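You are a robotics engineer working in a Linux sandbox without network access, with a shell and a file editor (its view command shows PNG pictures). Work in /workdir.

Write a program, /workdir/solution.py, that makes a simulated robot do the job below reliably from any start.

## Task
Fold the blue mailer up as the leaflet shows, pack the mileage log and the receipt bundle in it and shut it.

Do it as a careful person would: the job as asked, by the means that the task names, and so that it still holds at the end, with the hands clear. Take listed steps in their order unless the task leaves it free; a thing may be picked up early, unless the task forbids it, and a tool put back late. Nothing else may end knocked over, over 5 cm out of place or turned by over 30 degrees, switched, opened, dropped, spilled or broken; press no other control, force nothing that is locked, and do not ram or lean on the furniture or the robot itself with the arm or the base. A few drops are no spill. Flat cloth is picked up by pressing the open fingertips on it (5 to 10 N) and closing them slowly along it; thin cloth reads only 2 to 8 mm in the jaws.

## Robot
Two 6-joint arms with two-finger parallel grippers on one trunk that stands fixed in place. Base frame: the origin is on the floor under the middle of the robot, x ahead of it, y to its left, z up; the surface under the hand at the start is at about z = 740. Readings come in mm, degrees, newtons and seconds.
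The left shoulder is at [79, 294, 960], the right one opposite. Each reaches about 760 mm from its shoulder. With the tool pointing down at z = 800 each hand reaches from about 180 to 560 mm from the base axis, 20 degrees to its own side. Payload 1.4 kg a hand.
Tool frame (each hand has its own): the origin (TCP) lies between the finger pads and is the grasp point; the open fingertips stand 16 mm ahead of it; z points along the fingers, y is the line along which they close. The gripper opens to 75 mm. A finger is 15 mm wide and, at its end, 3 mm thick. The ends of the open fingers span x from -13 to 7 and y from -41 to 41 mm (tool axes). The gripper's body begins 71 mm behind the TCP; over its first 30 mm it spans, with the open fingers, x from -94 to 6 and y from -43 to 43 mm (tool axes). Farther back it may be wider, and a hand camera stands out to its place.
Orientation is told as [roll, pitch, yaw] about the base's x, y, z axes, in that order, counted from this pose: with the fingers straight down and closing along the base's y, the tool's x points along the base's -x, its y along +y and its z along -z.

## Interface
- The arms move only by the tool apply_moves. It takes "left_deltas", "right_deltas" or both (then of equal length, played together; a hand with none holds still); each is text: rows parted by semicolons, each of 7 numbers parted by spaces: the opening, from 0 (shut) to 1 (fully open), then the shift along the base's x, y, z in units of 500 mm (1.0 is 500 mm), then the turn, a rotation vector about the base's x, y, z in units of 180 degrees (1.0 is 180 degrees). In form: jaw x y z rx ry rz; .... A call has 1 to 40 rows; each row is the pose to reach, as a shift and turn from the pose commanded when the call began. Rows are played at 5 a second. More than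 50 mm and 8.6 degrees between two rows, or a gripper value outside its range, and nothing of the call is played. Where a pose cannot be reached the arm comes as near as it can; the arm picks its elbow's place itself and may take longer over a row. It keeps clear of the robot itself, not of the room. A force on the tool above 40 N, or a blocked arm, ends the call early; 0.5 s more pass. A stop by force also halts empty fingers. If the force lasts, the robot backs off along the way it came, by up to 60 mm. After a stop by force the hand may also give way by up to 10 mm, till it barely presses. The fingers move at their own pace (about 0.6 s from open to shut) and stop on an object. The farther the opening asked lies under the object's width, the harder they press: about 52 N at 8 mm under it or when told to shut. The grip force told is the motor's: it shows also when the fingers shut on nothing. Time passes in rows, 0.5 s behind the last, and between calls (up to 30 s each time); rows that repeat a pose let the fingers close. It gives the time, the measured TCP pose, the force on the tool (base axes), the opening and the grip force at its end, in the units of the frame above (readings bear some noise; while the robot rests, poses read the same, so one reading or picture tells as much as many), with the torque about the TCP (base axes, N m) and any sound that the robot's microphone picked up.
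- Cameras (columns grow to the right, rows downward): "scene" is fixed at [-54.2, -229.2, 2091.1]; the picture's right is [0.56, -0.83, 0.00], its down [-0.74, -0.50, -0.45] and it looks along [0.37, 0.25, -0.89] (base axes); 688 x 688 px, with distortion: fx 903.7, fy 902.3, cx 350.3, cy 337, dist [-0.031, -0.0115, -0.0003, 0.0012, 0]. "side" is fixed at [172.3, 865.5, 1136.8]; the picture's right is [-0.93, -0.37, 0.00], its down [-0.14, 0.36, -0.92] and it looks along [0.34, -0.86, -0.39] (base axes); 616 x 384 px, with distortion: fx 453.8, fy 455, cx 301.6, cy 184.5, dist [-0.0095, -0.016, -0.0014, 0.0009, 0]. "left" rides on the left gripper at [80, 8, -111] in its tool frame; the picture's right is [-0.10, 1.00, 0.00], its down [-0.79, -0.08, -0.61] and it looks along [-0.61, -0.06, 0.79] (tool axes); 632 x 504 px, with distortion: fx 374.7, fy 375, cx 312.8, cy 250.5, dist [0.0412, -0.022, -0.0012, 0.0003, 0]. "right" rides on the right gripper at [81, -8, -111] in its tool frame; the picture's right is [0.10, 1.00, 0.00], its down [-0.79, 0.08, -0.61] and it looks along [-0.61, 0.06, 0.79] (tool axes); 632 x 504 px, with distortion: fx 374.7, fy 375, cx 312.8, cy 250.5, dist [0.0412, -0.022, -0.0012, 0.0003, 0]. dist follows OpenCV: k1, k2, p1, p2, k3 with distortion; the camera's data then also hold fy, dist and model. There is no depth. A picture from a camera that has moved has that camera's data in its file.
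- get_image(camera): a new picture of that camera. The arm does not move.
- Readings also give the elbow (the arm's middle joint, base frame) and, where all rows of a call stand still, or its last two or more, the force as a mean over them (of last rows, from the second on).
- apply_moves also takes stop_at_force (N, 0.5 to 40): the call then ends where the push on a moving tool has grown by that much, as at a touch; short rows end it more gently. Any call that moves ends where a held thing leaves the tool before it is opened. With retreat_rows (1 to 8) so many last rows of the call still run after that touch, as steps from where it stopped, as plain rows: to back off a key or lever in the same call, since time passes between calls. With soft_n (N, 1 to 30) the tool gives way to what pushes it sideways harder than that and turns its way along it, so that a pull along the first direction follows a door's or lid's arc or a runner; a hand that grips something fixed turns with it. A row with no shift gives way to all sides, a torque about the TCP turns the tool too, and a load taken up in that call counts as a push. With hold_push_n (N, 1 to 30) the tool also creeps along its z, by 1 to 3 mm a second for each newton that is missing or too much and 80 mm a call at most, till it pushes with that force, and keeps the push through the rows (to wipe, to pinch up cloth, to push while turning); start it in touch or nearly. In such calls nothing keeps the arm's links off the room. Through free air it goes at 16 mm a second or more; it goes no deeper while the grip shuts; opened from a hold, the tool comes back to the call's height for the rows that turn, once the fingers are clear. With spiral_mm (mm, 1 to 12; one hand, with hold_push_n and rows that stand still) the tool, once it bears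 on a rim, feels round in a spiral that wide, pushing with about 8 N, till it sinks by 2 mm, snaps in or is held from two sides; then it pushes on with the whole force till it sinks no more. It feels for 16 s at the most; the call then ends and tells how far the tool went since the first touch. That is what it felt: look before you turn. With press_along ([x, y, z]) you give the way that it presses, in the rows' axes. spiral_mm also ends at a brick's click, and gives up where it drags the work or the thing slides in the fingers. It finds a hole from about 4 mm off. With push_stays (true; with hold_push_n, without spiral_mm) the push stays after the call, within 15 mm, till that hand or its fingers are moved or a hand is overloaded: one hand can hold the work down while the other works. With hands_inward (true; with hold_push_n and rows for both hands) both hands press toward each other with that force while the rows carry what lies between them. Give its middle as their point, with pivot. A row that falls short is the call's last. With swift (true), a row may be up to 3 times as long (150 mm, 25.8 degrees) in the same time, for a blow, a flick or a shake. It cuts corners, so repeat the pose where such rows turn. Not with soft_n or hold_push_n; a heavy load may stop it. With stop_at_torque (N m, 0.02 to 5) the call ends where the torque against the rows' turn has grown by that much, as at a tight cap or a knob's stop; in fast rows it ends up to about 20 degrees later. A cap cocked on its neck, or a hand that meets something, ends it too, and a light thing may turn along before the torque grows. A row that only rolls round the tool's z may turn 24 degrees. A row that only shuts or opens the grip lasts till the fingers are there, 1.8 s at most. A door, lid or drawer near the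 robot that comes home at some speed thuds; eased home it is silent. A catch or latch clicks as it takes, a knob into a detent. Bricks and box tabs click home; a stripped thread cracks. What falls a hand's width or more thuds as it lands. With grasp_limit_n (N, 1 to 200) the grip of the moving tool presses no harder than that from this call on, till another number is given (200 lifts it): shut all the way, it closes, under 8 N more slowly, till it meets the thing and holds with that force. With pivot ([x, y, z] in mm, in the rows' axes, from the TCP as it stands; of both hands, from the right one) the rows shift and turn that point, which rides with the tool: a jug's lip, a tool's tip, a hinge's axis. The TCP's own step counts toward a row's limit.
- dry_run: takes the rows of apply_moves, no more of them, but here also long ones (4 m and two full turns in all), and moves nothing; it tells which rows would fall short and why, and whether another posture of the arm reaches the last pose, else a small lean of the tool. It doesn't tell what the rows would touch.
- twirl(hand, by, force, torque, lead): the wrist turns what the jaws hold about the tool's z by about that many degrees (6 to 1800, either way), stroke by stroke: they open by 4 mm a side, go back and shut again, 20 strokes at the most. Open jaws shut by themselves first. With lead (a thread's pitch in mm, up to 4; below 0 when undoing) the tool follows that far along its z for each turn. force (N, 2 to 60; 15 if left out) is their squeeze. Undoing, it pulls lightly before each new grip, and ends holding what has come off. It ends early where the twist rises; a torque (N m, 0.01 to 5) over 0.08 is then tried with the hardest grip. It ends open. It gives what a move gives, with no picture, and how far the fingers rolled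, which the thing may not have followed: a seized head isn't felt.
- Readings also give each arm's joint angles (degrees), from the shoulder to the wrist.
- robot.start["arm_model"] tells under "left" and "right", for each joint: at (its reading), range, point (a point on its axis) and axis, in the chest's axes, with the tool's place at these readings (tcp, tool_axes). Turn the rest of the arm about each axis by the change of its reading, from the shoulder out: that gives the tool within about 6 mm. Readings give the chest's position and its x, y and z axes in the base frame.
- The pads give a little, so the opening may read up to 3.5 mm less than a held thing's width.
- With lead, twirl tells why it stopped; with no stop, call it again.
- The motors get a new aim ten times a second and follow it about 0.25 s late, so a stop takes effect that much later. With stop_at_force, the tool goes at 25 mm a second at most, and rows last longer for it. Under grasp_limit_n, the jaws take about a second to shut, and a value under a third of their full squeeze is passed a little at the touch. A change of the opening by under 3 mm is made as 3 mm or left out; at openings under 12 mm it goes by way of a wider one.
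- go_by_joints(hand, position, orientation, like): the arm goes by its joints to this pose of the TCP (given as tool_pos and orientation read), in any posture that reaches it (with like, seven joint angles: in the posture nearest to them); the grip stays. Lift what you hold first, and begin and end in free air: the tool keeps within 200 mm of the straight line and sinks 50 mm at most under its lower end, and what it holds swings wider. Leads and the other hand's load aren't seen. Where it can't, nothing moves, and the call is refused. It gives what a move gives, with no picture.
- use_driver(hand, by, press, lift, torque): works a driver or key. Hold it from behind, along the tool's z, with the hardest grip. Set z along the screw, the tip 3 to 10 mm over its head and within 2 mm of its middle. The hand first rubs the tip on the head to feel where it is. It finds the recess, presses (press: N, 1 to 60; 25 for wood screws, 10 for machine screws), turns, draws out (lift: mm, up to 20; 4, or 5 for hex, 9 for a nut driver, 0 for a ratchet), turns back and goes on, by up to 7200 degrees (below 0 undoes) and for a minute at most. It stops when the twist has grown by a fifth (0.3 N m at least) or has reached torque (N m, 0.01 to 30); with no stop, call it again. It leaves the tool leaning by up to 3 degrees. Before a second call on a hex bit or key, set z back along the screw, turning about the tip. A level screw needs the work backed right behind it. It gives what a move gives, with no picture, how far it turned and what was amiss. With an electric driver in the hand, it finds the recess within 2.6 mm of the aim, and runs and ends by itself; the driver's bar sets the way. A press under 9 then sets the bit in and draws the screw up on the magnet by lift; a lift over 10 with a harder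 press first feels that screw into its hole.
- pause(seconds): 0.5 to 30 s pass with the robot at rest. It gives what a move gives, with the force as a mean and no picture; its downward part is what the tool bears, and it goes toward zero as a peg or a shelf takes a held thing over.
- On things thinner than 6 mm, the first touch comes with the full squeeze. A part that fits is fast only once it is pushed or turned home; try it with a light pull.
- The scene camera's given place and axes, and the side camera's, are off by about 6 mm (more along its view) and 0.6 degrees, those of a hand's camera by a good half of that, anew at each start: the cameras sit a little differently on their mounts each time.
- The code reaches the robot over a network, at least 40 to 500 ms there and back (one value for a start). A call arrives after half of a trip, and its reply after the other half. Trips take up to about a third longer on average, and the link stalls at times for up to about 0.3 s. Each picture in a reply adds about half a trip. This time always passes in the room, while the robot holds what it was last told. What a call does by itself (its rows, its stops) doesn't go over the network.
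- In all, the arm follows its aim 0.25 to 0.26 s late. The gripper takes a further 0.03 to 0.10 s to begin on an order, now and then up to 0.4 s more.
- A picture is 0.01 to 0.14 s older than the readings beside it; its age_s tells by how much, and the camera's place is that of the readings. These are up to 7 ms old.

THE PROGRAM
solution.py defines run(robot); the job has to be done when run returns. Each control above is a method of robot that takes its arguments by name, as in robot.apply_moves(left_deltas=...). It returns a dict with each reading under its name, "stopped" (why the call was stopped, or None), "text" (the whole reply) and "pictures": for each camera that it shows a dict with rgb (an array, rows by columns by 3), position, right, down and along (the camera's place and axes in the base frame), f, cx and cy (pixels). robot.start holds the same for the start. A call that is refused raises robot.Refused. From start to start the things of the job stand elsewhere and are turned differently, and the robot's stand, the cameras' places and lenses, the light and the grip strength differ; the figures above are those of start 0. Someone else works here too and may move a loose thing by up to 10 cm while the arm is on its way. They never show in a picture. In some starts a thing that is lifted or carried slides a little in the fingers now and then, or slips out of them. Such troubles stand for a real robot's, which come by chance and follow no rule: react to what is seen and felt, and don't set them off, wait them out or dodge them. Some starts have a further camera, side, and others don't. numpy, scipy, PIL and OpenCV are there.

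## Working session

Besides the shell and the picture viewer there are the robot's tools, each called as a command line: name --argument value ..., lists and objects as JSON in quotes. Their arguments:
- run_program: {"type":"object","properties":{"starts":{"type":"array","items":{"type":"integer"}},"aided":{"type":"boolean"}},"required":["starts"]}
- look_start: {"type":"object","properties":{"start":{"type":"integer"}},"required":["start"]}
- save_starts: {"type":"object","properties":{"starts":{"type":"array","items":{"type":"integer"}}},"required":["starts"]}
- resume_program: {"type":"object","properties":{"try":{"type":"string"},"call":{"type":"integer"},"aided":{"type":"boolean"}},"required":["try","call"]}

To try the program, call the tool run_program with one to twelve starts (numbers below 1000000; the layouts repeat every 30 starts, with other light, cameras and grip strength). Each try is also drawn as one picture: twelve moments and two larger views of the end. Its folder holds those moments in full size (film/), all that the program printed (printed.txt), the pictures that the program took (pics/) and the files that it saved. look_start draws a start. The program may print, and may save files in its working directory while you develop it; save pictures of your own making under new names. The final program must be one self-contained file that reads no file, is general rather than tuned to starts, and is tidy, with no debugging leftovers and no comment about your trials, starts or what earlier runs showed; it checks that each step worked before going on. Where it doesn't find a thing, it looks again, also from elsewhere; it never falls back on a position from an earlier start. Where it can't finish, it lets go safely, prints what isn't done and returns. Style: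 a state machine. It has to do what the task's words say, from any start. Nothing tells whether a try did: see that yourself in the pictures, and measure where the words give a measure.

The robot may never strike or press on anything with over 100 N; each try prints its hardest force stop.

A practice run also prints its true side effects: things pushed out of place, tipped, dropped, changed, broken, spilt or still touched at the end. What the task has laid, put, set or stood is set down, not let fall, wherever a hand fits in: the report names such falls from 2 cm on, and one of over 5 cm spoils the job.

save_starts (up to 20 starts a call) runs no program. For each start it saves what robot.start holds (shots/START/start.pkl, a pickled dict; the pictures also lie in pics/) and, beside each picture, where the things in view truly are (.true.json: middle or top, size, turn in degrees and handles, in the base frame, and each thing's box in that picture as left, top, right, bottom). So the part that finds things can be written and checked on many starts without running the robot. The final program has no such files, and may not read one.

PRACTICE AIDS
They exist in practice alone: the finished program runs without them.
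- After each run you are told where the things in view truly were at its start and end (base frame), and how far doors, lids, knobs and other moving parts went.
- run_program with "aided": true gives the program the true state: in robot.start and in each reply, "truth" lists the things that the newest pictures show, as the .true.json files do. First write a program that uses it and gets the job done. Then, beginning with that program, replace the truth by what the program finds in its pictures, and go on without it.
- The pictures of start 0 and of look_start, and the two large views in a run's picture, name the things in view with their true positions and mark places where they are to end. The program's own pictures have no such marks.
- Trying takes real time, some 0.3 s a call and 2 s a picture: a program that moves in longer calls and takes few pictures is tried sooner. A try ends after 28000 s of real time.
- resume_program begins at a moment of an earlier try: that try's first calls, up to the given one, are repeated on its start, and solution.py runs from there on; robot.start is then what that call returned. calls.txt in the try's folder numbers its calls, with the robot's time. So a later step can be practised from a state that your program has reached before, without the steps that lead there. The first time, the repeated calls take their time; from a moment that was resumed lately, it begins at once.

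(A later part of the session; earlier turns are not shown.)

```bash
cd /workdir; ./last 2
```

```text
== 140_start37
  watch seen 16/101 true 14/96 [391.4 135.2] [395. 134.] w 43.5 F [0.9, -0.1, 4.3]
  watch seen 20/107 true 20/106 [391.6 135.4] [395. 134.] w 34.5 F [-0.4, 1.0, 6.5]
  watch seen 35/118 true 34/118 [392.3 135.7] [394. 134.] w 30.1 F [-0.8, -0.3, 6.3]
  watch seen 44/119 true 44/119 [392.7 135.9] [394. 134.] w 30.3 F [-1.4, -0.2, 6.5]
  watch seen 55/120 true 54/120 [400.7 136.5] [403. 134.] w 29.9 F [-0.4, -0.4, 2.7]
!! shut work work>work>shut_lid>enter_tuck>watch_lid call 343 snap 88
[TROUBLE] t=791 box [403, 134, 741] 7 tilt 0 fw=90 bw=91 l=54 tf=119 lfe=89 llw=93 low=90 lwt=94 liw=86 rfe=89 rlw=93 row=90 rwt=9
Trouble in trying to shut the lid: injected
  watch seen 45/97 true 47/95 [407. 138.] [409. 135.] w 34.9 F [-0.6, 0.1, 1.3]
  watch seen 54/93 true 54/93 [426.4 138.3] [428. 135.] w 25.7 F [-3.8, 0.7, 2.4]
!! shut work work>work>shut_lid>enter_tuck call 366 snap 99
[TROUBLE] t=837 box [428, 135, 741] 2 tilt 0 fw=90 bw=91 l=54 tf=93 lfe=89 llw=93 low=90 lwt=94 liw=86 rlw=93 row=90 rwt=94 riw=85
Trouble in trying to shut the lid: the lid does not come down
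  watch seen 45/99 true 47/98 [431.3 139. ] [433. 135.] w 35.4 F [2.6, -0.6, 2.2]
  watch seen 49/103 true 51/101 [448.6 136.7] [451. 133.] w 26.9 F [0.0, 0.8, 3.6]
  watch seen 59/89 true 61/86 [466.1 134.3] [469. 130.] w 18.5 F [0.2, -0.9, 2.8]
!! shut work work>work>shut_lid>enter_tuck call 392 snap 112
[TROUBLE] t=884 box [469, 130, 741] -2 tilt 0 fw=90 bw=91 l=61 tf=86 lfe=89 llw=93 low=90 lwt=94 liw=86 rlw=93 row=90 rwt=94
Trouble in trying to shut the lid: the lid does not come down
  watch seen 50/97 true 50/98 [482.3 136.8] [484. 127.] w 35.2 F [0.0, -0.2, 2.2]
  watch seen 60/88 true 59/88 [501.5 144.4] [502. 124.] w 25.3 F [1.6, -0.8, 2.6]
!! shut work work>work>shut_lid>enter_tuck call 415 snap 123
[TROUBLE] t=932 box [502, 124, 741] -10 tilt 0 fw=90 bw=91 l=59 tf=88 lfe=89 llw=93 low=90 lwt=94 liw=86 rlw=93 row=90 rwt=94
Trouble in trying to shut the lid: the lid does not come down
!! shut work work>work>shut_lid>enter_tuck>go call 428 snap 129
[TROUBLE] t=962 box [505, 123, 741] -11 tilt 0 fw=90 bw=91 l=35 tf=70 lfe=89 llw=93 lwt=94 liw=86 rlw=93 row=90 rwt=94 riw=85
Trouble in trying to shut the lid: the left hand finds no clear way to [510. 175. 908.]
Not done: shut the lid
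== 141_start36
  watch seen 13/99 true 14/102 [394.6 140. ] [393. 136.] w 43.3 F [4.4, 0.3, 3.3]
  watch seen 13/108 true 11/113 [393.9 139.9] [391. 136.] w 45.6 F [-3.2, 1.0, 0.9]
  watch seen 26/99 true 2/117 [409.6 142.2] [388. 135.] w 51.9 F [-3.1, -0.2, 2.2]
   >> 691.2 ['stopped in row 3 (left hand): LEFT']
  watch seen 16/138 true -2/139 [395.3 141.4] [371. 134.] w 34.2 F [3.6, -0.7, 0.6]
  watch seen 17/134 true -2/134 [390.2 140.9] [370. 134.] w 37.8 F [0.9, -0.9, -2.4]
  watch seen 22/129 true -2/124 [387.9 142.2] [368. 135.] w 42.2 F [-0.2, 0.2, -0.7]
  watch seen 27/127 true 2/125 [385.8 142.6] [366. 136.] w 42.2 F [1.2, -0.1, 0.7]
  watch seen 26/126 true 5/125 [382.6 142.9] [362. 136.] w 42.2 F [1.6, 0.4, 0.7]
  watch seen 30/126 true 4/125 [378.6 143. ] [359. 136.] w 42.2 F [2.7, -0.6, 1.1]
  watch seen 33/127 true 7/124 [372.  141.7] [353. 134.] w 42.2 F [2.6, -0.3, 2.2]
  watch seen 30/130 true 8/123 [362.3 140.5] [343. 133.] w 42.2 F [0.8, 0.7, 1.9]
  watch seen 32/131 true 5/123 [351.9 139.8] [333. 132.] w 42.2 F [0.9, 0.0, 0.1]
  watch seen 33/131 true 6/123 [340.8 138.4] [322. 130.] w 42.0 F [1.4, -0.5, 0.5]
  watch seen 32/129 true 5/114 [331.2 136. ] [312. 127.] w 44.5 F [1.4, 0.2, 1.1]
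  watch seen 31/131 true 4/114 [318.7 132.8] [300. 124.] w 44.3 F [-0.9, 2.1, -2.0]
  watch seen 28/129 true 1/93 [306.5 129.5] [288. 120.] w 46.2 F [0.9, -0.4, -0.7]
  watch seen 23/129 true -2/93 [294.9 126.8] [277. 117.] w 46.2 F [0.8, 0.1, -1.2]
!! shut work work>work>shut_lid>enter_tuck call 372 snap 112
[TROUBLE] t=715 box [277, 117, 742] 20 tilt 0 fw=90 bw=91 l=-2 tf=93 lfe=89 llw=89 low=90 lwt=93 liw=87 rlw=91 row=90 rwt=95
Trouble in trying to shut the lid: the lid does not come down
  watch seen 20/89 true 6/106 [284.5 122.2] [267. 113.] w 44.7 F [-0.3, -0.4, 2.3]
  watch seen 26/126 true 4/137 [283.4 121.7] [266. 113.] w 33.6 F [-1.3, 0.2, 1.8]
!! shut work work>work>shut_lid>enter_tuck call 397 snap 123
[TROUBLE] t=757 box [266, 112, 741] 19 tilt 0 bw=91 l=3 tf=137 llw=89 low=90 lwt=93 liw=87 rfe=89 rlw=91 row=90 rwt=95 riw=85
Trouble in trying to shut the lid: the lid does not come down
  watch seen 16/90 true 5/107 [282.8 131.3] [266. 122.] w 43.5 F [0.2, 0.1, 1.9]
  watch seen 21/121 true 5/133 [282.2 131.1] [265. 122.] w 33.8 F [-0.8, -1.2, 2.4]
!! shut work work>work>shut_lid>enter_tuck call 420 snap 134
[TROUBLE] t=796 box [265, 122, 741] 19 tilt 0 bw=91 l=5 tf=133 llw=89 low=90 lwt=93 liw=87 rfe=89 rlw=91 row=90 rwt=95 riw=85
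Trouble in trying to shut the lid: the lid does not come down
  watch seen 16/90 true 5/108 [282.5 132.9] [265. 124.] w 45.6 F [-0.6, 0.7, 0.6]
  watch seen 21/123 true 4/134 [280.9 132.4] [264. 124.] w 34.6 F [2.4, -0.4, 2.9]
!! shut work work>work>shut_lid>enter_tuck call 443 snap 145
[TROUBLE] t=838 box [264, 124, 741] 19 tilt 0 bw=91 l=4 tf=134 llw=89 low=90 lwt=93 liw=87 rfe=89 rlw=91 row=90 rwt=95 riw=85
Trouble in trying to shut the lid: the lid does not come down
  watch seen 2/121 true 0/119 [283.2 121. ] [222.  97.] w 33.2 F [0.4, 1.5, 4.6]
!! shut work work>work>shut_lid>enter_tuck call 463 snap 154
[TROUBLE] t=877 box [222, 97, 766] 19 tilt 33 bw=90 tf=119 llw=89 low=90 lwt=93 liw=87 rfe=89 rlw=91 row=90 rwt=95 riw=85
Trouble in trying to shut the lid: the lid does not come down
```

```bash
cd /workdir; ls; ls dev src; wc -l src/*.py; diff dev/e_steps_136.py src/e_steps.py
```

```text
dev
last
lg
ll
pics
runs
shots
solution.py
src
start0
dev:
__pycache__
allfake.sh
avg.py
body.py
cal22.pkl
calfit.py
calfit2.py
calre.py
clear.py
core.py
core086.py
core111.py
core118.py
dbg.py
design.py
dv.py
e1.py
e_steps_136.py
ed.py
ev1.py
ev2.py
ev3.py
exp.py
exp_right.py
expo.pkl
fa.py
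fake.py
fitk.py
ho2.py
ho3.py
inhand.py
it1.py
it2.py
it3.py
it4.py
itemcases.pkl
items.py
lagfit.py
lagfit2.py
lagfit3.py
lay.py
ld1.py
ld2.py
ld3.py
ld4.py
ld5.py
ld6.py
lib.py
lid1.py
lid2.py
logcases.pkl
logrect.py
lr2.py
lr3.py
lr4.py
mk.py
o1.py
o2.py
o3.py
o4.py
o5.py
o6.py
o7.py
o8.py
opt.py
ov.py
p1.py
p2.py
p3.py
p4.py
pk1.py
pk2.py
pp.py
pr.py
q1.py
rect.py
sc2.py
sc3.py
sc4.py
scan.sh
sheet.py
src_086
src_093
src_104
src_110
src_111
src_118
src_122
stub.py
t1.py
t10.py
t11.py
t12.py
t13.py
t14.py
t15.py
t16.py
t2.py
t3.py
t4.py
t9.py
tips.py
top.py
top2.py
tray.py
vis0.py
which
zoom.py

src:
a_geom.py
b_mailer.py
c_vision.py
c_witems.py
d_rig.py
e_steps.py
f_machine.py
   165 src/a_geom.py
   147 src/b_mailer.py
   359 src/c_vision.py
    47 src/c_witems.py
   351 src/d_rig.py
   874 src/e_steps.py
   115 src/f_machine.py
  2058 total
777c777
<     def astride_tuck(self, lid, tuck, slant=20, behind=0, gap=0, extra=0):
---
>     def astride_tuck(self, lid, tuck, behind=0, gap=0, effort=1, extra=0):
780a781
>         slant = min(lid + 10, 90 - tuck / 2)
783c784
<         push = pose[:3, :3] @ (blend({0: (-3.5, 0, 0.3), 35: (-3.5, 0, 2), 55: (-1.8, 0, 2.3)}, lid) + extra * EZ)
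---
>         push = pose[:3, :3] @ (effort * blend({0: (-3.5, 0, 0.3), 35: (-3.5, 0, 2), 55: (-1.8, 0, 2.3)}, lid) + extra * EZ)
826c827
<         self.go('left', drawn_back(self.astride_tuck(self.belief.angle('lid'), self.belief.angle('tuck flap'), 8, 14), 35))
---
>         self.go('left', drawn_back(self.astride_tuck(self.belief.angle('lid'), self.belief.angle('tuck flap'), 14, 4), 35))
829,830c830,831
<         start, fold, extra = self.belief.mailer(), 122, -max(lid, 0) / 15
<         self.move(step=8, left=[self.astride_tuck(lid, tuck, 8, 14, 4), self.astride_tuck(lid + 3, 85, 16, 10, extra=extra)])
---
>         effort = 1 if lid < 14 else 0.5  # creases that have been bent before give more easily
>         self.move(step=8, left=[self.astride_tuck(lid, tuck, 14, 4), self.astride_tuck(lid + 3, 85, 8, 0, effort)])
834c835
<                 self.move(step=6, turn=4, hold=1, left=[self.astride_tuck(target, 100, 20, 7)])
---
>                 self.move(step=6, turn=4, hold=1, left=[self.astride_tuck(target, 100, 7)])
836c837,838
<         target = lid
---
>         self.move(step=4, turn=4, left=[self.astride_tuck(lid, 102, effort=effort)])
>         target, fold, extra = lid, 122, 0
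838c840,841
<             self.move(step=6, turn=4, hold=1, left=[self.astride_tuck(target, fold, extra=extra)])
---
>             before = self.belief.mailer()
>             self.move(step=6, turn=4, hold=1, left=[self.astride_tuck(target, fold, effort=effort, extra=extra)])
840c843
<             if lid > 64:
---
>             if lid > 64 and tuck > 100:
842c845
<             if apart(self.belief.mailer(), start)[0] > 80:
---
>             if lid > 52 and tuck < 100 or apart(self.belief.mailer(), SHUTTING_PLACE)[0] > 110:
843a847
>             slid_back = (inv(before) @ self.belief.mailer())[0, 3]
845c849
<             extra = np.clip(extra + (target - lid + 2) / 20, -2, 2)
---
>             extra = np.clip(extra + (target - lid + 2) / 20 + slid_back / 7, -1, 4)
```

```bash
cd /workdir; cp src/e_steps.py dev/e_steps_141.py; cp dev/e_steps_136.py src/e_steps.py; cat src/a_geom.py src/b_mailer.py
```

```text
import contextlib
import copy
import functools
import itertools
import math
import re
from collections import namedtuple

import cv2
import numpy as np
from numpy.linalg import inv, norm
from scipy.spatial import ConvexHull
from scipy.spatial.distance import cdist

TABLE = 740.0
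HANDS = ('left', 'right')
OTHER = {'left': 'right', 'right': 'left'}
SIDE = {'left': 1, 'right': -1}
EX, EY, EZ = np.eye(3)


class Trouble(Exception):
    """A step did not work out."""


class Lost(Trouble):
    """The mailer is not where it was believed to be."""


# ---------------------------------------------------------------- geometry (mm, degrees)

def sin(a):
    return math.sin(math.radians(a))


def cos(a):
    return math.cos(math.radians(a))


def unit(v):
    v = np.asarray(v, float)
    return v / norm(v, axis=-1, keepdims=True)


def rot(vector):
    return cv2.Rodrigues(np.radians(np.asarray(vector, float)))[0]


def rotvec(R):
    return np.degrees(cv2.Rodrigues(np.ascontiguousarray(R[:3, :3]))[0].ravel())


def frame(R=None, p=None):
    M = np.eye(4)
    if R is not None:
        M[:3, :3] = R
    if p is not None:
        M[:3, 3] = p
    return M


def about(point, vector):
    R = rot(vector)
    return frame(R, point - R @ point)


def put(M, points):
    return np.asarray(points, float) @ M[:3, :3].T + M[:3, 3]


def between(A, B, s):
    return frame(rot(s * rotvec(B[:3, :3] @ A[:3, :3].T)) @ A[:3, :3], A[:3, 3] + s * (B[:3, 3] - A[:3, 3]))


def blend(table, key):
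    """Interpolates between the rows of a table."""
    return np.array([np.interp(key, list(table), column) for column in zip(*table.values())])


def apart(A, B):
    return norm(A[:3, 3] - B[:3, 3]), norm(rotvec(A[:3, :3] @ B[:3, :3].T))


def heading(v):
    return math.degrees(math.atan2(v[1], v[0]))


def flat(x, y, yaw, z=TABLE):
    return frame(rot(EZ * yaw), [x, y, z])


def squared_up(R):
    u, _, vt = np.linalg.svd(R)
    return u @ vt


DOWN = np.diag([-1.0, 1.0, -1.0])


def from_rpy(rpy):
    return rot(EZ * rpy[2]) @ rot(EY * rpy[1]) @ rot(EX * rpy[0]) @ DOWN


def to_rpy(pose):
    R = pose[:3, :3] @ DOWN
    return [heading(R[2, [2, 1]]), -math.degrees(math.asin(R[2, 0])), heading(R[:, 0])]


# ---------------------------------------------------------------- arm

JOINTS = [0, 1, 3, 4, 5, 6]
SERVO_STIFFNESS = np.array([80, 80, 80, 10, 10, 10.0])  # N m per radian
TIP = np.array([1.0, 0.0, 16.0])


class Arm:
    """Kinematics of one arm as its motors read it."""

    def __init__(self, model, chest):
        self.at = np.array(model['at'], float)[JOINTS]
        self.limits = np.array(model['range'], float)[JOINTS]
        self.points = np.array(model['point'], float)[JOINTS] + chest
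        self.axes = unit(np.array(model['axis'], float)[JOINTS])
        self.tool = frame(squared_up(np.array(model['tool_axes'], float).T), np.array(model['tcp']) + chest)

    def chain(self, q):
        """Tool pose, and a point on and the direction of each joint's axis."""
        M, points, axes = np.eye(4), [], []
        for point, axis, turn in zip(self.points, self.axes, q - self.at):
            points.append(put(M, point))
            axes.append(M[:3, :3] @ axis)
            M = M @ about(point, axis * turn)
        return M @ self.tool, np.array(points), np.array(axes)

    def forward(self, q):
        return self.chain(q)[0]

    def solve(self, pose, near):
        """Joint angles for a pose, and what is left of the error."""
        best = self.descend(pose, near)
        for swing in (-60, 60):
            if best[1] > 0.5:
                best = min(best, self.descend(pose, np.array([near[0], 10, 120, swing, 45, 0])), key=lambda found: found[1])
        return best

    def descend(self, pose, q):
        for _ in range(40):
            M, points, axes = self.chain(q)
            error = np.r_[pose[:3, 3] - M[:3, 3], 200 * np.radians(rotvec(pose[:3, :3] @ M[:3, :3].T))]
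            if np.abs(error).max() < 0.03:
                break
            J = np.vstack([np.cross(axes, M[:3, 3] - points).T, 200 * axes.T])
            step = np.degrees(np.linalg.solve(J.T @ J + 25 * np.eye(6), J.T @ error))
            q = np.clip(q + step * min(1, 25 / np.abs(step).max()), *self.limits.T)
        return q, norm(error)

    def spare(self, q):
        """Degrees left to the nearest joint limit."""
        return np.minimum(q - self.limits[:, 0], self.limits[:, 1] - q).min()

    def give(self, q, force, at):
        """How far the soft joints give way while the tool's point `at` pushes with a force."""
        M, points, axes = self.chain(q)
        return np.degrees(np.cross(axes, put(M, at) - points) @ force / 1000 / SERVO_STIFFNESS)


# ---------------------------------------------------------------- mailer
# Its frame: origin under the middle of the base, x toward the lid, y to the left, z up.

CARD = 3.0
WALL_X, WALL_H = 46.5, 55.0
EAR_Y, OUTER_Y, TOP_Y, INNER_Y, STRIP_END = 79.9, 83.3, 138.3, 145.2, 198.0
LID_X, TUCK_X, WING_Y, SLOT_Y = 101.5, 191.0, 72.0, 76.3

# hinge: a point of the crease; out: the way the panel runs from it; cuts: its cut edges, counterclockwise.
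Panel = namedtuple('Panel', 'parent hinge out outline cuts')


def both_sides(half):
    return [(x, -y) for x, y in half[::-1] if y] + half


def build_panels():
    panels = {}

    def add(name, parent, hinge, out, cuts, sx=1, sy=1):
        cuts = [np.array(cut, float)[::sx * sy] * [sx, sy] for cut in cuts[::sx * sy]]
        panels[name] = Panel(parent, np.array([hinge[0] * sx, hinge[1] * sy, CARD / 2]),
                             np.array([out[0] * sx, out[1] * sy, 0.0]), np.vstack(cuts), cuts)

    def corners(*points):
        return [[p] for p in points]

    add('base', None, (0, 0), (1, 0),
        corners((WALL_X, -OUTER_Y), (WALL_X, OUTER_Y), (-WALL_X, OUTER_Y), (-WALL_X, -OUTER_Y)))
    rim = both_sides([(90.7, 0), (91.5, 4.2), (93.8, 7.8), (97.3, 10.1), (101.5, 11), (101.5, EAR_Y)])
    add('front wall', 'base', (WALL_X, 0), (1, 0), [[(WALL_X, -EAR_Y)], rim, [(WALL_X, EAR_Y)]], sx=-1)
    add('back wall', 'base', (WALL_X, 0), (1, 0),
        corners((WALL_X, -EAR_Y), (LID_X, -EAR_Y), (LID_X, EAR_Y), (WALL_X, EAR_Y)))
    add('lid', 'back wall', (LID_X, 0), (1, 0),
        corners((LID_X, -WING_Y), (TUCK_X, -WING_Y), (TUCK_X, WING_Y), (LID_X, WING_Y)))
    add('tuck flap', 'lid', (TUCK_X, 0), (1, 0),
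        [both_sides([(241, 43), (238.7, 53), (233.5, 60.5), (226, 65.4), (217, 67), (TUCK_X, 67)])])
    ear = [(99.3, EAR_Y), (98.6, 97), (84, 122), (54, 122), (50, 118), (50, EAR_Y)]
    wing = [(185.3, WING_Y), (170, 117.5), (143, 117.5), (135, 112.5), (128, 107.5), (121, 101.8), (115.5, 96.3),
            (111, 90.5), (107.8, 85.5), (105.6, 79), (104.8, WING_Y)]
    for hand, s in SIDE.items():
        add(hand + ' front ear', 'front wall', (0, EAR_Y), (0, 1), [ear], sx=-1, sy=s)
        add(hand + ' back ear', 'back wall', (0, EAR_Y), (0, 1), [ear], sy=s)
        add(hand + ' lid wing', 'lid', (0, WING_Y), (0, 1), [wing], sy=s)
        add(hand + ' outer wall', 'base', (0, OUTER_Y), (0, 1),
            [[(48, OUTER_Y), (48, TOP_Y)], [(-48, TOP_Y), (-48, OUTER_Y)]], sy=s)
        add(hand + ' wall top', hand + ' outer wall', (0, TOP_Y), (0, 1),
            [[(44, TOP_Y), (44, INNER_Y)], [(-44, INNER_Y), (-44, TOP_Y)]], sy=s)
        add(hand + ' inner wall', hand + ' wall top', (0, INNER_Y), (0, 1),
            [[(44, INNER_Y), (41, STRIP_END), (11, STRIP_END)], [(-11, STRIP_END), (-41, STRIP_END), (-44, INNER_Y)]],
            sy=s)
    return panels


PANELS = build_panels()
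NAMES = list(PANELS)
CREASES = NAMES[1:]


def lineage(name):
    return [] if name == 'base' else lineage(PANELS[name].parent) + [name]


def unfolded(angles):
    """Each panel's pose in the mailer's frame, given the fold angles by name."""
    poses = {'base': np.eye(4)}
    for name in CREASES:
        panel = PANELS[name]
        poses[name] = poses[panel.parent] @ about(panel.hinge, np.cross(panel.out, EZ) * angles.get(name, 0))
    return poses


def edge_samples():
    """Points along all edges of the flat blank's panels: panel number, place, outward direction, whether it is a cut."""
    slots = [np.array([(-11, -2.5), (-11, 2.5), (11, 2.5), (11, -2.5), (-11, -2.5)]) + [0, s * SLOT_Y] for s in (1, -1)]
    lines = [('base', slot, True) for slot in slots]
    for name in CREASES:
        panel = PANELS[name]
        lines += [(name, cut, True) for cut in panel.cuts]
        lines += [(name, panel.outline[[-1, 0]], False), (panel.parent, panel.outline[[0, -1]], False)]
    samples = []
    for name, line, cut in lines:
        for a, b in zip(line, line[1:]):
            n = max(1, int(norm(b - a) / (4 if cut else 8)))
            samples += [(NAMES.index(name), [*(a + (b - a) * (i + 0.5) / n), CARD / 2], np.cross([*unit(b - a), 0], EZ), cut)
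                        for i in range(n)]
    return map(np.array, zip(*samples))


def panel_map():
    """The flat blank at two pixels a millimetre, each pixel holding its panel's number (255 outside)."""
    image = np.full((1000, 1000), 255, np.uint8)
    for k, name in enumerate(NAMES):
        cv2.fillPoly(image, [np.round((PANELS[name].outline + 250) * 2).astype(np.int32)], k)
    return image


EDGE_PANEL, EDGE_PLACE, EDGE_OUT, EDGE_CUT = edge_samples()
PANEL_MAP = panel_map()
CARRIED = np.array([[crease in lineage(name) for crease in CREASES] for name in NAMES], int)


def panel_at(points):
    index = np.clip(np.round((points[..., :2] + 250) * 2), 0, 999).astype(int)
    return PANEL_MAP[index[..., 1], index[..., 0]]


def first_hit(poses, eye, targets):
    """For rays from the eye: the share of the way to each target at which they meet a panel, and which."""
    share, which = np.full(len(targets), np.inf), np.full(len(targets), -1)
    for k, name in enumerate(NAMES):
        back = inv(poses[name])
        start, way = put(back, eye), (targets - eye) @ back[:3, :3].T
        s = (CARD / 2 - start[2]) / np.where(np.abs(way[:, 2]) < 1e-6, 1e-6, way[:, 2])
        hit = (s > 0) & (s < share) & (panel_at(start + way * s[:, None]) == k)
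        share[hit], which[hit] = s[hit], k
    return share, which


def face_samples(step=10):
    places = np.mgrid[-100:241:step, -195:196:step].reshape(2, -1).T.astype(float)
    places = places[panel_at(places) != 255]
    rim = np.flatnonzero(EDGE_CUT)[::2]
    return np.r_[panel_at(places), EDGE_PANEL[rim]], np.vstack([np.c_[places, [CARD / 2] * len(places)], EDGE_PLACE[rim]])


FACE_PANEL, FACE_PLACE = face_samples()


def card_points(angles):
    """Points all over the card, in the mailer's frame."""
    poses = np.array(list(unfolded(angles).values()))[FACE_PANEL]
    return np.einsum('nij,nj->ni', poses[:, :3, :3], FACE_PLACE) + poses[:, :3, 3]


def fold_axes(name, angle):
    """At a fold angle: the way the panel runs from its crease and the way it folds, in its parent's frame."""
    out = PANELS[name].out
    return out * cos(angle) + EZ * sin(angle), EZ * cos(angle) - out * sin(angle)


def crease_moment(name, angle):
    """N mm that it takes to fold a crease this far."""
    length = {'wall': 160 if 'outer' not in name and 'inner' not in name else 92, 'lid': 144, 'flap': 134, 'ear': 49,
              'wing': 80, 'top': 88}[name.split()[-1]]
    return 1.3 * length * max(0, min(1, angle / 15))
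```

```bash
cd /workdir; cat src/c_vision.py src/c_witems.py
```

```text
# ---------------------------------------------------------------- pictures

class Picture:
    def __init__(self, name, data):
        self.name, self.rgb = name, np.asarray(data['rgb'])
        self.pose = frame(squared_up(np.array([data['right'], data['down'], data['along']], float).T), data['position'])
        self.focal = np.array([data['f'], data.get('fy', data['f'])], float)
        self.centre = np.array([data['cx'], data['cy']], float)
        self.dist = np.array(data.get('dist', [0] * 5), float)
        r, g, b = np.moveaxis(self.rgb.astype(np.float32), 2, 0)
        # Where blue card is overexposed, its blue is restored from its red.
        b = b + np.clip((b - 242) / 8, 0, 1) * np.clip((g - r - 42) / 18, 0, 1) * np.maximum(0, 2.05 * r - b)
        light = 2 * b + g + r
        blue = (2 * b - g - r - 0.04 * light) / (cv2.GaussianBlur(light, (0, 0), 3) + 40)
        self.blue = cv2.GaussianBlur(np.maximum(blue, -0.05), (0, 0), 0.7)
        self.hidden = np.zeros(self.blue.shape, np.uint8)
        self.joints = self.mount = self.width = None

    def project(self, points):
        """Pixels of points given in the camera's own axes."""
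        z = np.maximum(points[..., 2], 1e-3)
        x, y = points[..., 0] / z, points[..., 1] / z
        k1, k2, p1, p2, k3 = self.dist
        r2 = np.minimum(x * x + y * y, 2.0)
        g = 1 + r2 * (k1 + r2 * (k2 + r2 * k3))
        return self.centre + self.focal * np.stack([x * g + 2 * p1 * x * y + p2 * (r2 + 2 * x * x),
                                                    y * g + 2 * p2 * x * y + p1 * (r2 + 2 * y * y)], -1)

    def shows(self, pixels, margin=4):
        h, w = self.blue.shape
        inside = np.all((pixels > margin) & (pixels < [w - 1 - margin, h - 1 - margin]), -1)
        index = np.clip(pixels, 0, [w - 1, h - 1]).astype(int)
        return inside & (self.hidden[index[..., 1], index[..., 0]] == 0)

    def hide(self, hulls, grow=15):
        """Marks what lies behind convex bodies, given in the camera's axes."""
        mask = np.zeros_like(self.hidden)
        for hull in hulls:
            hull = hull[hull[:, 2] > 5]
            if len(hull):
                cv2.fillConvexPoly(mask, cv2.convexHull(np.clip(self.project(hull), -3e3, 3e3).astype(np.int32)), 1)
        self.hidden |= cv2.dilate(mask, np.ones((grow, grow), np.uint8))


def sample(image, pixels):
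    pixels = pixels.astype(np.float32)
    return cv2.remap(image, pixels[..., 0], pixels[..., 1], cv2.INTER_LINEAR, borderMode=cv2.BORDER_REPLICATE)


def edge_response(image, pixels, normals, radius):
    """How much the image falls off across each edge at offsets from -radius to radius, and its value beyond."""
    offsets = np.arange(-radius - 2, radius + 3.0)
    line = pixels[:, None] + normals[:, None] * offsets[:, None]
    along = (normals[:, ::-1] * [-2, 2])[:, None]
    profile = (sample(image, line - along) + sample(image, line) + sample(image, line + along)) / 3
    beyond = (profile[:, 3:-1] + profile[:, 4:]) / 2
    return (profile[:, :-4] + profile[:, 1:-3]) / 2 - beyond, np.minimum(profile[:, 3:-1], profile[:, 4:])


def find_edges(image, pixels, normals, radii):
    """Offset of the best step from blue to not blue along each normal, and whether there is one."""
    radius = int(radii.max()) + 1
    step, beyond = edge_response(image, pixels, normals, radius)
    far = np.arange(-radius, radius + 1) / radii[:, None]
    score = np.where((np.abs(far) <= 1) & (beyond < 0.16), np.minimum(step, 0.3) * (1 - 0.5 * far ** 2), 0)
    score[:, 1:-1] *= (step[:, 1:-1] >= step[:, :-2]) & (step[:, 1:-1] >= step[:, 2:])
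    best, rows = score[:, 1:-1].argmax(1) + 1, np.arange(len(pixels))
    a, b, c = step[rows, best - 1], step[rows, best], step[rows, best + 1]
    return best - radius + np.clip(0.5 * (a - c) / np.minimum(a - 2 * b + c, -1e-6), -1, 1), score[rows, best] > 0.05


def hand_hulls(width):
    """The fingers, their carriage, the motor and the camera as convex bodies in the tool's frame."""
    finger = [(6, 0, 16), (6, 2, 16), (-5, 0, 16), (-5, 2, 16), (6, 0, -58), (6, 24, -58), (-70, 0, -45), (-70, 18, -45),
              (-94, 0, -60), (-94, 24, -60)]

    def block(xs, ys, zs):
        return np.array([(x, y, z) for x in xs for y in ys for z in zs], float)

    half = max(43, width / 2 + 24)
    return [(np.array(finger, float) + [0, width / 2, 0]) * [1, s, 1] for s in (1, -1)] + [
        block((6, -94), (-half, half), (-58, -82)), block((-12, -76), (-32, 32), (-82, -200)),
        block((-12, 96), (-18, 18), (-98, -130))]


def find_fingertips(picture, camera):
    """Pairs of a fingertip (tool's frame) and its pixel, found by the finger's outline."""
    light = cv2.GaussianBlur(np.log(picture.rgb[..., 1:].astype(np.float32).sum(2) + 40), (0, 0), 0.8)
    found, back = [], inv(camera)
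    shifts = np.stack(np.meshgrid(np.arange(-18, 18.1, 0.5), np.arange(-18, 18.1, 0.5)), -1).reshape(-1, 2)
    for s in (1, -1):
        corners = np.array([(5.5, 6.8, -7), (5.5, 1.7, 16), (5.5, 0, 16), (-4.5, 0, 16), (-19, 0, 1)])
        corners = (corners + [0, picture.width / 2, 0]) * [1, s, 1]
        outline = picture.project(put(back, corners))
        score = 0
        for a, b, n in zip(outline, outline[1:], (8, 3, 4, 4)):
            normal = unit((b - a)[::-1] * [-s, s])
            at = shifts[:, None] + a + (b - a) * ((np.arange(n) + 0.5) / n)[:, None]
            score = score + np.clip(sample(light, at + 1.2 * normal) - sample(light, at - 1.2 * normal), -0.1, 0.6).sum(1)
        if score.max() > 3.5:
            found.append((corners[2], outline[2] + shifts[score.argmax()]))
    return found


def find_outline(picture, camera, angles, middle, reach):
    """The best place on the table for the mailer's outline on the blue in a picture, within reach of a point."""
    xs, ys = np.add.outer(middle[:2], [-reach, reach])
    step, pad = 4.0, 64
    grid = np.stack(np.meshgrid(np.arange(xs[0] - pad * step, xs[1] + pad * step + 1, step),
                                np.arange(ys[0] - pad * step, ys[1] + pad * step + 1, step), indexing='ij'), -1)
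    seen = put(inv(camera), np.dstack([grid, np.full(grid.shape[:2], TABLE + CARD)]))
    pixels = picture.project(seen)
    r, g, b = np.moveaxis(sample(cv2.GaussianBlur(picture.rgb, (0, 0), 1), pixels).astype(np.float32), 2, 0)
    known = picture.shows(pixels) & (seen[..., 2] > 20)
    blue = known & (sample(picture.blue, pixels) > 0.14) & (b > 50)
    green = known & ~blue & (g > r + 0.08 * g) & (g > 0.93 * b) & (g > 30)
    best, eye = (-np.inf, None), camera[:3, 3]
    for yaw in range(-69, 70, 3):
        inside = np.zeros((2 * pad + 1, 2 * pad + 1), np.uint8)
        for name, pose in unfolded(angles).items():
            corners = put(flat(*middle[:2], yaw) @ pose, np.insert(PANELS[name].outline, 2, CARD, 1))
            shadow = eye + (corners - eye) * (TABLE + CARD - eye[2]) / (corners[:, 2:] - eye[2]) - middle
            cv2.fillPoly(inside, [np.round(shadow[:, 1::-1] / step + pad).astype(np.int32)], 1)
        rim = cv2.dilate(inside, np.ones((9, 9), np.uint8)) - inside
        score = cv2.matchTemplate(blue.astype(np.float32) - green, inside.astype(np.float32) - rim, cv2.TM_CCORR)
        i, j = np.unravel_index(score.argmax(), score.shape)
        if score[i, j] / inside.sum() > best[0]:
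            best = (score[i, j] / inside.sum(), flat(xs[0] + i * step, ys[0] + j * step, yaw))
    return best[1]


def find_lid(picture, seen_from, angles):
    """The lid angle that best explains the blue that stands out beyond the outline of the shut mailer."""
    def covered(lid):
        mask = np.zeros_like(picture.hidden)
        for name, pose in unfolded({**angles, 'lid': lid}).items():
            corners = put(seen_from @ pose, np.insert(PANELS[name].outline, 2, CARD / 2, 1))
            cv2.fillPoly(mask, [picture.project(corners).round().astype(np.int32)], 1)
        return mask

    beyond = (cv2.dilate(covered(90), np.ones((9, 9), np.uint8)) | picture.hidden) == 0
    votes = np.where(picture.blue > 0.14, 1, -1) * beyond
    return max(range(90, -1, -3), key=lambda lid: np.sum(votes * covered(lid)) - 25 * (lid < 90))


# ---------------------------------------------------------------- what the robot believes

Edges = namedtuple('Edges', 'panel world pixels normals gradient')


class Sighting(namedtuple('Sighting', 'due met')):
    def worth(self):
        return self.met - 0.5 * (self.due - self.met)

    def share(self):
        return self.met / max(self.due, 1)

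    def fails(self):
        return self.met < 0.45 * self.due - 8


class Belief:
    """A Kalman filter over the arms' and cameras' errors, the mailer's place and its fold angles."""

    OFFSETS = {'left': slice(0, 6), 'right': slice(15, 21)}
    FOOT = {'left': slice(6, 9), 'right': slice(21, 24)}
    MOUNT = {'left': slice(9, 15), 'right': slice(24, 30), 'scene': slice(30, 36)}
    PLACE, FOLDS = slice(36, 42), slice(42, 42 + len(CREASES))

    def __init__(self, arms):
        self.arms = arms
        per_arm = [2.2] * 6 + [3] * 3 + [3, 3, 8] + [0.3] * 3
        spread = np.array(per_arm * 2 + [6, 6, 18, 0.5, 0.5, 0.5] + [1] * 6 + [0.1] * len(CREASES))
        self.x, self.cov = np.zeros(len(spread)), np.diag(spread ** 2.0)
        self.anchor, self.root, self.last_joints = np.eye(4), 'base', {}
        self.slack = np.full(len(CREASES), 0.1)  # by how much each fold may change unseen

    def copy(self):
        twin = copy.copy(self)
        twin.x, twin.cov, twin.slack = self.x.copy(), self.cov.copy(), self.slack.copy()
        return twin

    def root_pose(self):
        change = self.x[self.PLACE]
        return frame(rot(change[3:]) @ self.anchor[:3, :3], self.anchor[:3, 3] + change[:3])

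    def mailer(self):
        return self.root_pose() @ inv(unfolded(self.angles())[self.root])

    def put_root(self, pose, spread=None):
        self.anchor, self.x[self.PLACE] = pose, 0
        if spread is not None:
            self.cov[self.PLACE], self.cov[:, self.PLACE] = 0, 0
            self.loosen(self.PLACE, spread)

    def hang_from(self, name):
        """From now on the other panels' places follow from this one's."""
        self.put_root(self.mailer() @ unfolded(self.angles())[name])
        self.root = name

    def lay_mailer(self, shift, turn, pose=None):
        """The mailer lies on the table, about where it was believed to be."""
        pose, self.root = self.mailer() if pose is None else pose, 'base'
        self.put_root(flat(*pose[:2, 3], heading(pose[:3, 0])), [shift, shift, 0.05, 0.05, 0.05, turn])

    def angles(self):
        return dict(zip(CREASES, self.x[self.FOLDS]))

    def angle(self, name):
        return self.x[self.FOLDS][CREASES.index(name)]

    def expect(self, name, angle, spread):
        i = self.FOLDS.start + CREASES.index(name)
        self.x[i], self.cov[i], self.cov[:, i] = angle, 0, 0
        self.cov[i, i], self.slack[CREASES.index(name)] = spread ** 2, spread

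    def loosen(self, part, spread):
        self.cov[part, part] += np.diag(np.square(spread))

    def tool(self, hand, joints):
        return frame(p=self.x[self.FOOT[hand]]) @ self.arms[hand].forward(joints + self.x[self.OFFSETS[hand]])

    def joints_for(self, hand, pose, near):
        offsets = self.x[self.OFFSETS[hand]]
        q, error = self.arms[hand].solve(frame(p=-self.x[self.FOOT[hand]]) @ pose, near + offsets)
        return q - offsets, error

    def mount_error(self, name):
        error = self.x[self.MOUNT[name]]
        return frame(rot(error[3:]), error[:3])

    def camera(self, picture):
        if picture.name in HANDS:
            return self.tool(picture.name, picture.joints) @ picture.mount @ self.mount_error(picture.name)
        return picture.pose @ self.mount_error(picture.name)

    def update(self, J, residual, noise):
        gain = self.cov @ J.T @ inv(J @ self.cov @ J.T + np.eye(len(J)) * noise ** 2)
        self.x = self.x + gain @ residual
        self.cov = self.cov - gain @ J @ self.cov

    def see_fingertips(self, picture):
        part = self.MOUNT[picture.name]
        for tip, pixel in find_fingertips(picture, picture.mount @ self.mount_error(picture.name)):
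            def shown(error):
                return picture.project(put(inv(picture.mount @ frame(rot(error[3:]), error[:3])), tip))
            J, error = np.zeros((2, len(self.x))), self.x[part]
            J[:, part] = np.array([(shown(error + 0.01 * e) - shown(error)) / 0.01 for e in np.eye(6)]).T
            miss = pixel - shown(error)
            if miss @ inv(J @ self.cov @ J.T + np.eye(2)) @ miss < 16:
                self.update(J, miss, 1.0)

    def edges(self, picture, camera, mailer, angles):
        """The edges that should show as the end of a blue face."""
        poses = {name: mailer @ pose for name, pose in unfolded(angles).items()}
        stack, eye = np.array([poses[name] for name in NAMES])[EDGE_PANEL], camera[:3, 3]
        middle = np.einsum('nij,nj->ni', stack[:, :3, :3], EDGE_PLACE) + stack[:, :3, 3]
        out = np.einsum('nij,nj->ni', stack[:, :3, :3], EDGE_OUT)
        sight = unit(eye - middle)
        facing = np.sum(stack[:, :3, 2] * sight, 1)
        face = stack[:, :3, 2] * np.sign(facing)[:, None]
        rounded = unit(np.cross(sight, np.cross(out, face)))
        world, back = middle + np.where(EDGE_CUT[:, None], face, rounded) * CARD / 2, inv(camera)
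        local = put(back, world)
        pixels = picture.project(local)
        motion = np.stack([picture.project(local + 0.1 * back[:3, k]) - pixels for k in range(3)], -1) / 0.1
        along = np.einsum('nij,nj->ni', motion, np.cross(face, out))
        normals = unit(along[:, ::-1] * [-1, 1] + 1e-9)
        gradient = np.einsum('ni,nij->nj', normals, motion)
        sign = np.sign(np.sum(gradient * out, 1))[:, None]
        normals, gradient = normals * sign, gradient * sign
        cut_shows = EDGE_CUT & (-CARD * np.sum(gradient * face, 1) > 2)
        clear = first_hit(poses, eye, middle - 1.5 * out)[1] == EDGE_PANEL
        share, _ = first_hit(poses, eye, world + np.where(EDGE_CUT[:, None], 4 * unit(gradient), 0))
        ok = clear & (np.isinf(share) | cut_shows & (share > 1.02)) & (np.abs(facing) > 0.15)
        ok &= (local[:, 2] > 30) & picture.shows(pixels)
        return Edges(EDGE_PANEL[ok], world[ok], pixels[ok], normals[ok], gradient[ok]), poses

    def edge_jacobian(self, picture, camera, edges, poses):
        """How far each edge moves along its normal, in pixels, with each part of the state."""
        J = np.zeros((len(edges.panel), len(self.x)))

        def turning(points, axes):
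            return np.radians(np.einsum('nk,njk->nj', edges.gradient, np.cross(axes, edges.world[:, None] - points)))

        J[:, self.MOUNT[picture.name]] = -np.c_[edges.gradient @ camera[:3, :3], turning(camera[:3, 3], camera[:3, :3].T)]
        if picture.name in HANDS:
            _, points, axes = self.arms[picture.name].chain(picture.joints + self.x[self.OFFSETS[picture.name]])
            J[:, self.OFFSETS[picture.name]] = -turning(points, axes)
            J[:, self.FOOT[picture.name]] = -edges.gradient
        J[:, self.PLACE] = np.c_[edges.gradient, turning(poses[self.root][:3, 3], np.eye(3))]
        hinges = np.array([put(poses[name], PANELS[name].hinge) for name in CREASES])
        axes = np.array([poses[name][:3, :3] @ np.cross(PANELS[name].out, EZ) for name in CREASES])
        J[:, self.FOLDS] = turning(hinges, axes) * (CARRIED[edges.panel] - CARRIED[NAMES.index(self.root)])
        return J

    def fit(self, picture, reach, nudge=0):
        """Fits the mailer's edges to a picture. Returns how many edge points were due and how many were met."""
        if picture.name in HANDS:
            moved = np.abs(picture.joints - self.last_joints.get(picture.name, picture.joints))
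            self.loosen(self.OFFSETS[picture.name], 0.04 + 0.15 * np.tanh(moved / 15))
            self.last_joints = {**self.last_joints, picture.name: picture.joints}
        prior, weight = self.x, inv(self.cov)
        self.x = prior + nudge
        for limit in reach * np.array([1, 0.8, 0.6, 0.45, 0.3, 0.2, 0.15, 0.1, 0.1]):
            camera = self.camera(picture)
            edges, poses = self.edges(picture, camera, self.mailer(), self.angles())
            if len(edges.panel) < 10:
                self.x = prior
                return Sighting(0, 0)
            J = self.edge_jacobian(picture, camera, edges, poses)
            radii = np.clip(2.5 * np.sqrt(np.sum(J @ self.cov * J, 1)), 4, max(limit, 4))
            offsets, found = find_edges(picture.blue, edges.pixels, edges.normals, radii)
            found &= picture.shows(edges.pixels + offsets[:, None] * edges.normals)
            step, scale = np.zeros(len(prior)), np.maximum(1, radii / 5)
            for _ in range(4):
                w = found / (1 + ((offsets - J @ step) / scale) ** 2) / (1.5 * scale) ** 2
                cov = inv(weight + J.T @ (J * w[:, None]))
                step = cov @ (J.T @ (w * offsets) + weight @ (prior - self.x))
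            self.x = self.x + step
        self.cov = (cov + cov.T) / 2
        self.put_root(self.root_pose())
        return Sighting(len(found), np.sum(found & (np.abs(offsets - J @ step) < 2)))

    def first_fit(self, picture):
        """For a camera that may be far off: the best of fits from many beginnings, and how well it does."""
        nudges = np.random.default_rng(0).multivariate_normal(0 * self.x, self.cov, 30, method='eigh')
        fits = []
        for nudge in [0, *nudges]:
            rival = self.copy()
            fits.append((rival, rival.fit(picture, 45, nudge)))
            if fits[-1][1].share() > 0.85:
                break
        return max(fits, key=lambda fit: fit[1].worth())

    def rivals(self, guesses):
        """This belief, some in which everything has shifted, and one for each guess at a fold angle."""
        yield self.copy()
        aloft = self.mailer()[2, 3] > TABLE + 5
        for shift, guess in [(5, None)] + [(3, guess) for guess in guesses] + [(14, None)]:
            rival = self.copy()
            rival.loosen(self.PLACE, shift * np.array([1, 1, aloft, 0.6 * aloft, 0.6 * aloft, 0.6]))
            rival.loosen(self.FOLDS, self.slack)
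            if guess:
                rival.expect(*guess, 7)
            yield rival

    def after(self, picture, reach, guesses=()):
        """The belief that explains a picture best, and how well it does."""
        self.loosen(self.FOLDS, self.slack / 4)
        best, best_seen = None, None
        for rival in self.rivals(guesses):
            seen = rival.fit(picture, reach if best is None else 1.4 * reach)
            if best is None or seen.worth() > best_seen.worth() + 3 + 0.04 * seen.due:
                best, best_seen = rival, seen
            if not guesses and seen.met >= 0.85 * seen.due:
                break
        return best, best_seen


# ---------------------------------------------------------------- the things to pack

THICK, TRAY = 16.0, 4.0
BRIGHT, GREEN, YELLOW = np.array([[1, 1, 1], [-3, 3, 0], [3, 0, -3]]) / 3
# least, least_packed: how well the marks must show outside and inside the mailer.
# marks: (a colour that falls off across a line of the top face, by about how much, a point, the way across, half its length)
Item = namedtuple('Item', 'name breadth least least_packed marks')
ITEMS = [
    Item('mileage log', 52, 0.43, 0.28,
         [(GREEN, 0.3, (u, s * 26), (0, s), 16) for u in (-39, -6, 27) for s in (1, -1)]
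         + [(GREEN, 0.3, (u, v), (np.sign(u), 0), 11) for u in (-55, 45) for v in (-13, 13)]
         + [(GREEN, 0.12, (u, v), (0, s), 10) for u, v, s in ((-32, -7, -1), (22, -7, -1), (-32, -15, 1), (22, -15, 1), (-5, 7, 1))]
         + [(GREEN, 0.12, (-5 + s * 14, 11), (-s, 0), 4) for s in (1, -1)]),
    Item('receipt bundle', 50, 0.55, 0.62,
         [(BRIGHT, 0.3, (u, s * 25), (0, s), 16) for u in (-33, 33) for s in (1, -1)]
         + [(BRIGHT, 0.3, (s * 50, v), (s, 0), 11) for v in (-13, 13) for s in (1, -1)]
         + [(YELLOW, 0.2, (s * 16, v), (s, 0), 11) for v in (-13, 13) for s in (1, -1)])]


def find_item(picture, camera, item, near, reach, yaws):
    """Best pose of an item's underside in the plane of a pose near it, and how well its marks show there (1 at best)."""
    step, border = max(2, reach / 80), 70
    n, m = int((reach + border) / step), int(border / step)
    offsets = np.stack(np.meshgrid(*[np.arange(-n, n + 1) * step] * 2, [0], indexing='ij'), -1)[:, :, 0]
    seen = put(inv(camera) @ near, offsets + THICK * EZ)
    pixels = picture.project(seen)
    view = np.log(sample(cv2.GaussianBlur(picture.rgb, (0, 0), 0.8), pixels).astype(np.float32) + 12)
    view = np.dstack([view, picture.shows(pixels) & (seen[..., 2] > 20)]).astype(np.float32)
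    best = (-np.inf, None)
    for yaw in yaws:
        turned = cv2.warpAffine(view, cv2.getRotationMatrix2D((n, n), -yaw, 1), view.shape[:2])
        score, means = 0, {}
        for colour, fall, point, across, half in item.marks:
            size = tuple(int((7 if c else 2 * half) / step) | 1 for c in across[::-1])
            if size not in means:
                means[size] = cv2.blur(turned, size)
            inner, outer = (means[size][m + i:i - m, m + j:j - m] for i, j in
                            np.round((np.array(point) + np.outer([-4, 4], across)) / step).astype(int))
            known = np.minimum(inner[..., 3], outer[..., 3]) > 0.9
            shown = np.tanh((inner - outer)[..., :3] @ colour.astype(np.float32) / fall)
            score = score + known * np.clip(2.5 * shown - 0.6, -0.8, shown.clip(0)) / len(item.marks)
        i, j = np.unravel_index(score.argmax(), score.shape)
        if score[i, j] > best[0]:
            best = (score[i, j], near @ frame(rot(EZ * yaw)) @ frame(p=offsets[i + m, j + m]))
    return best[1], best[0]
```

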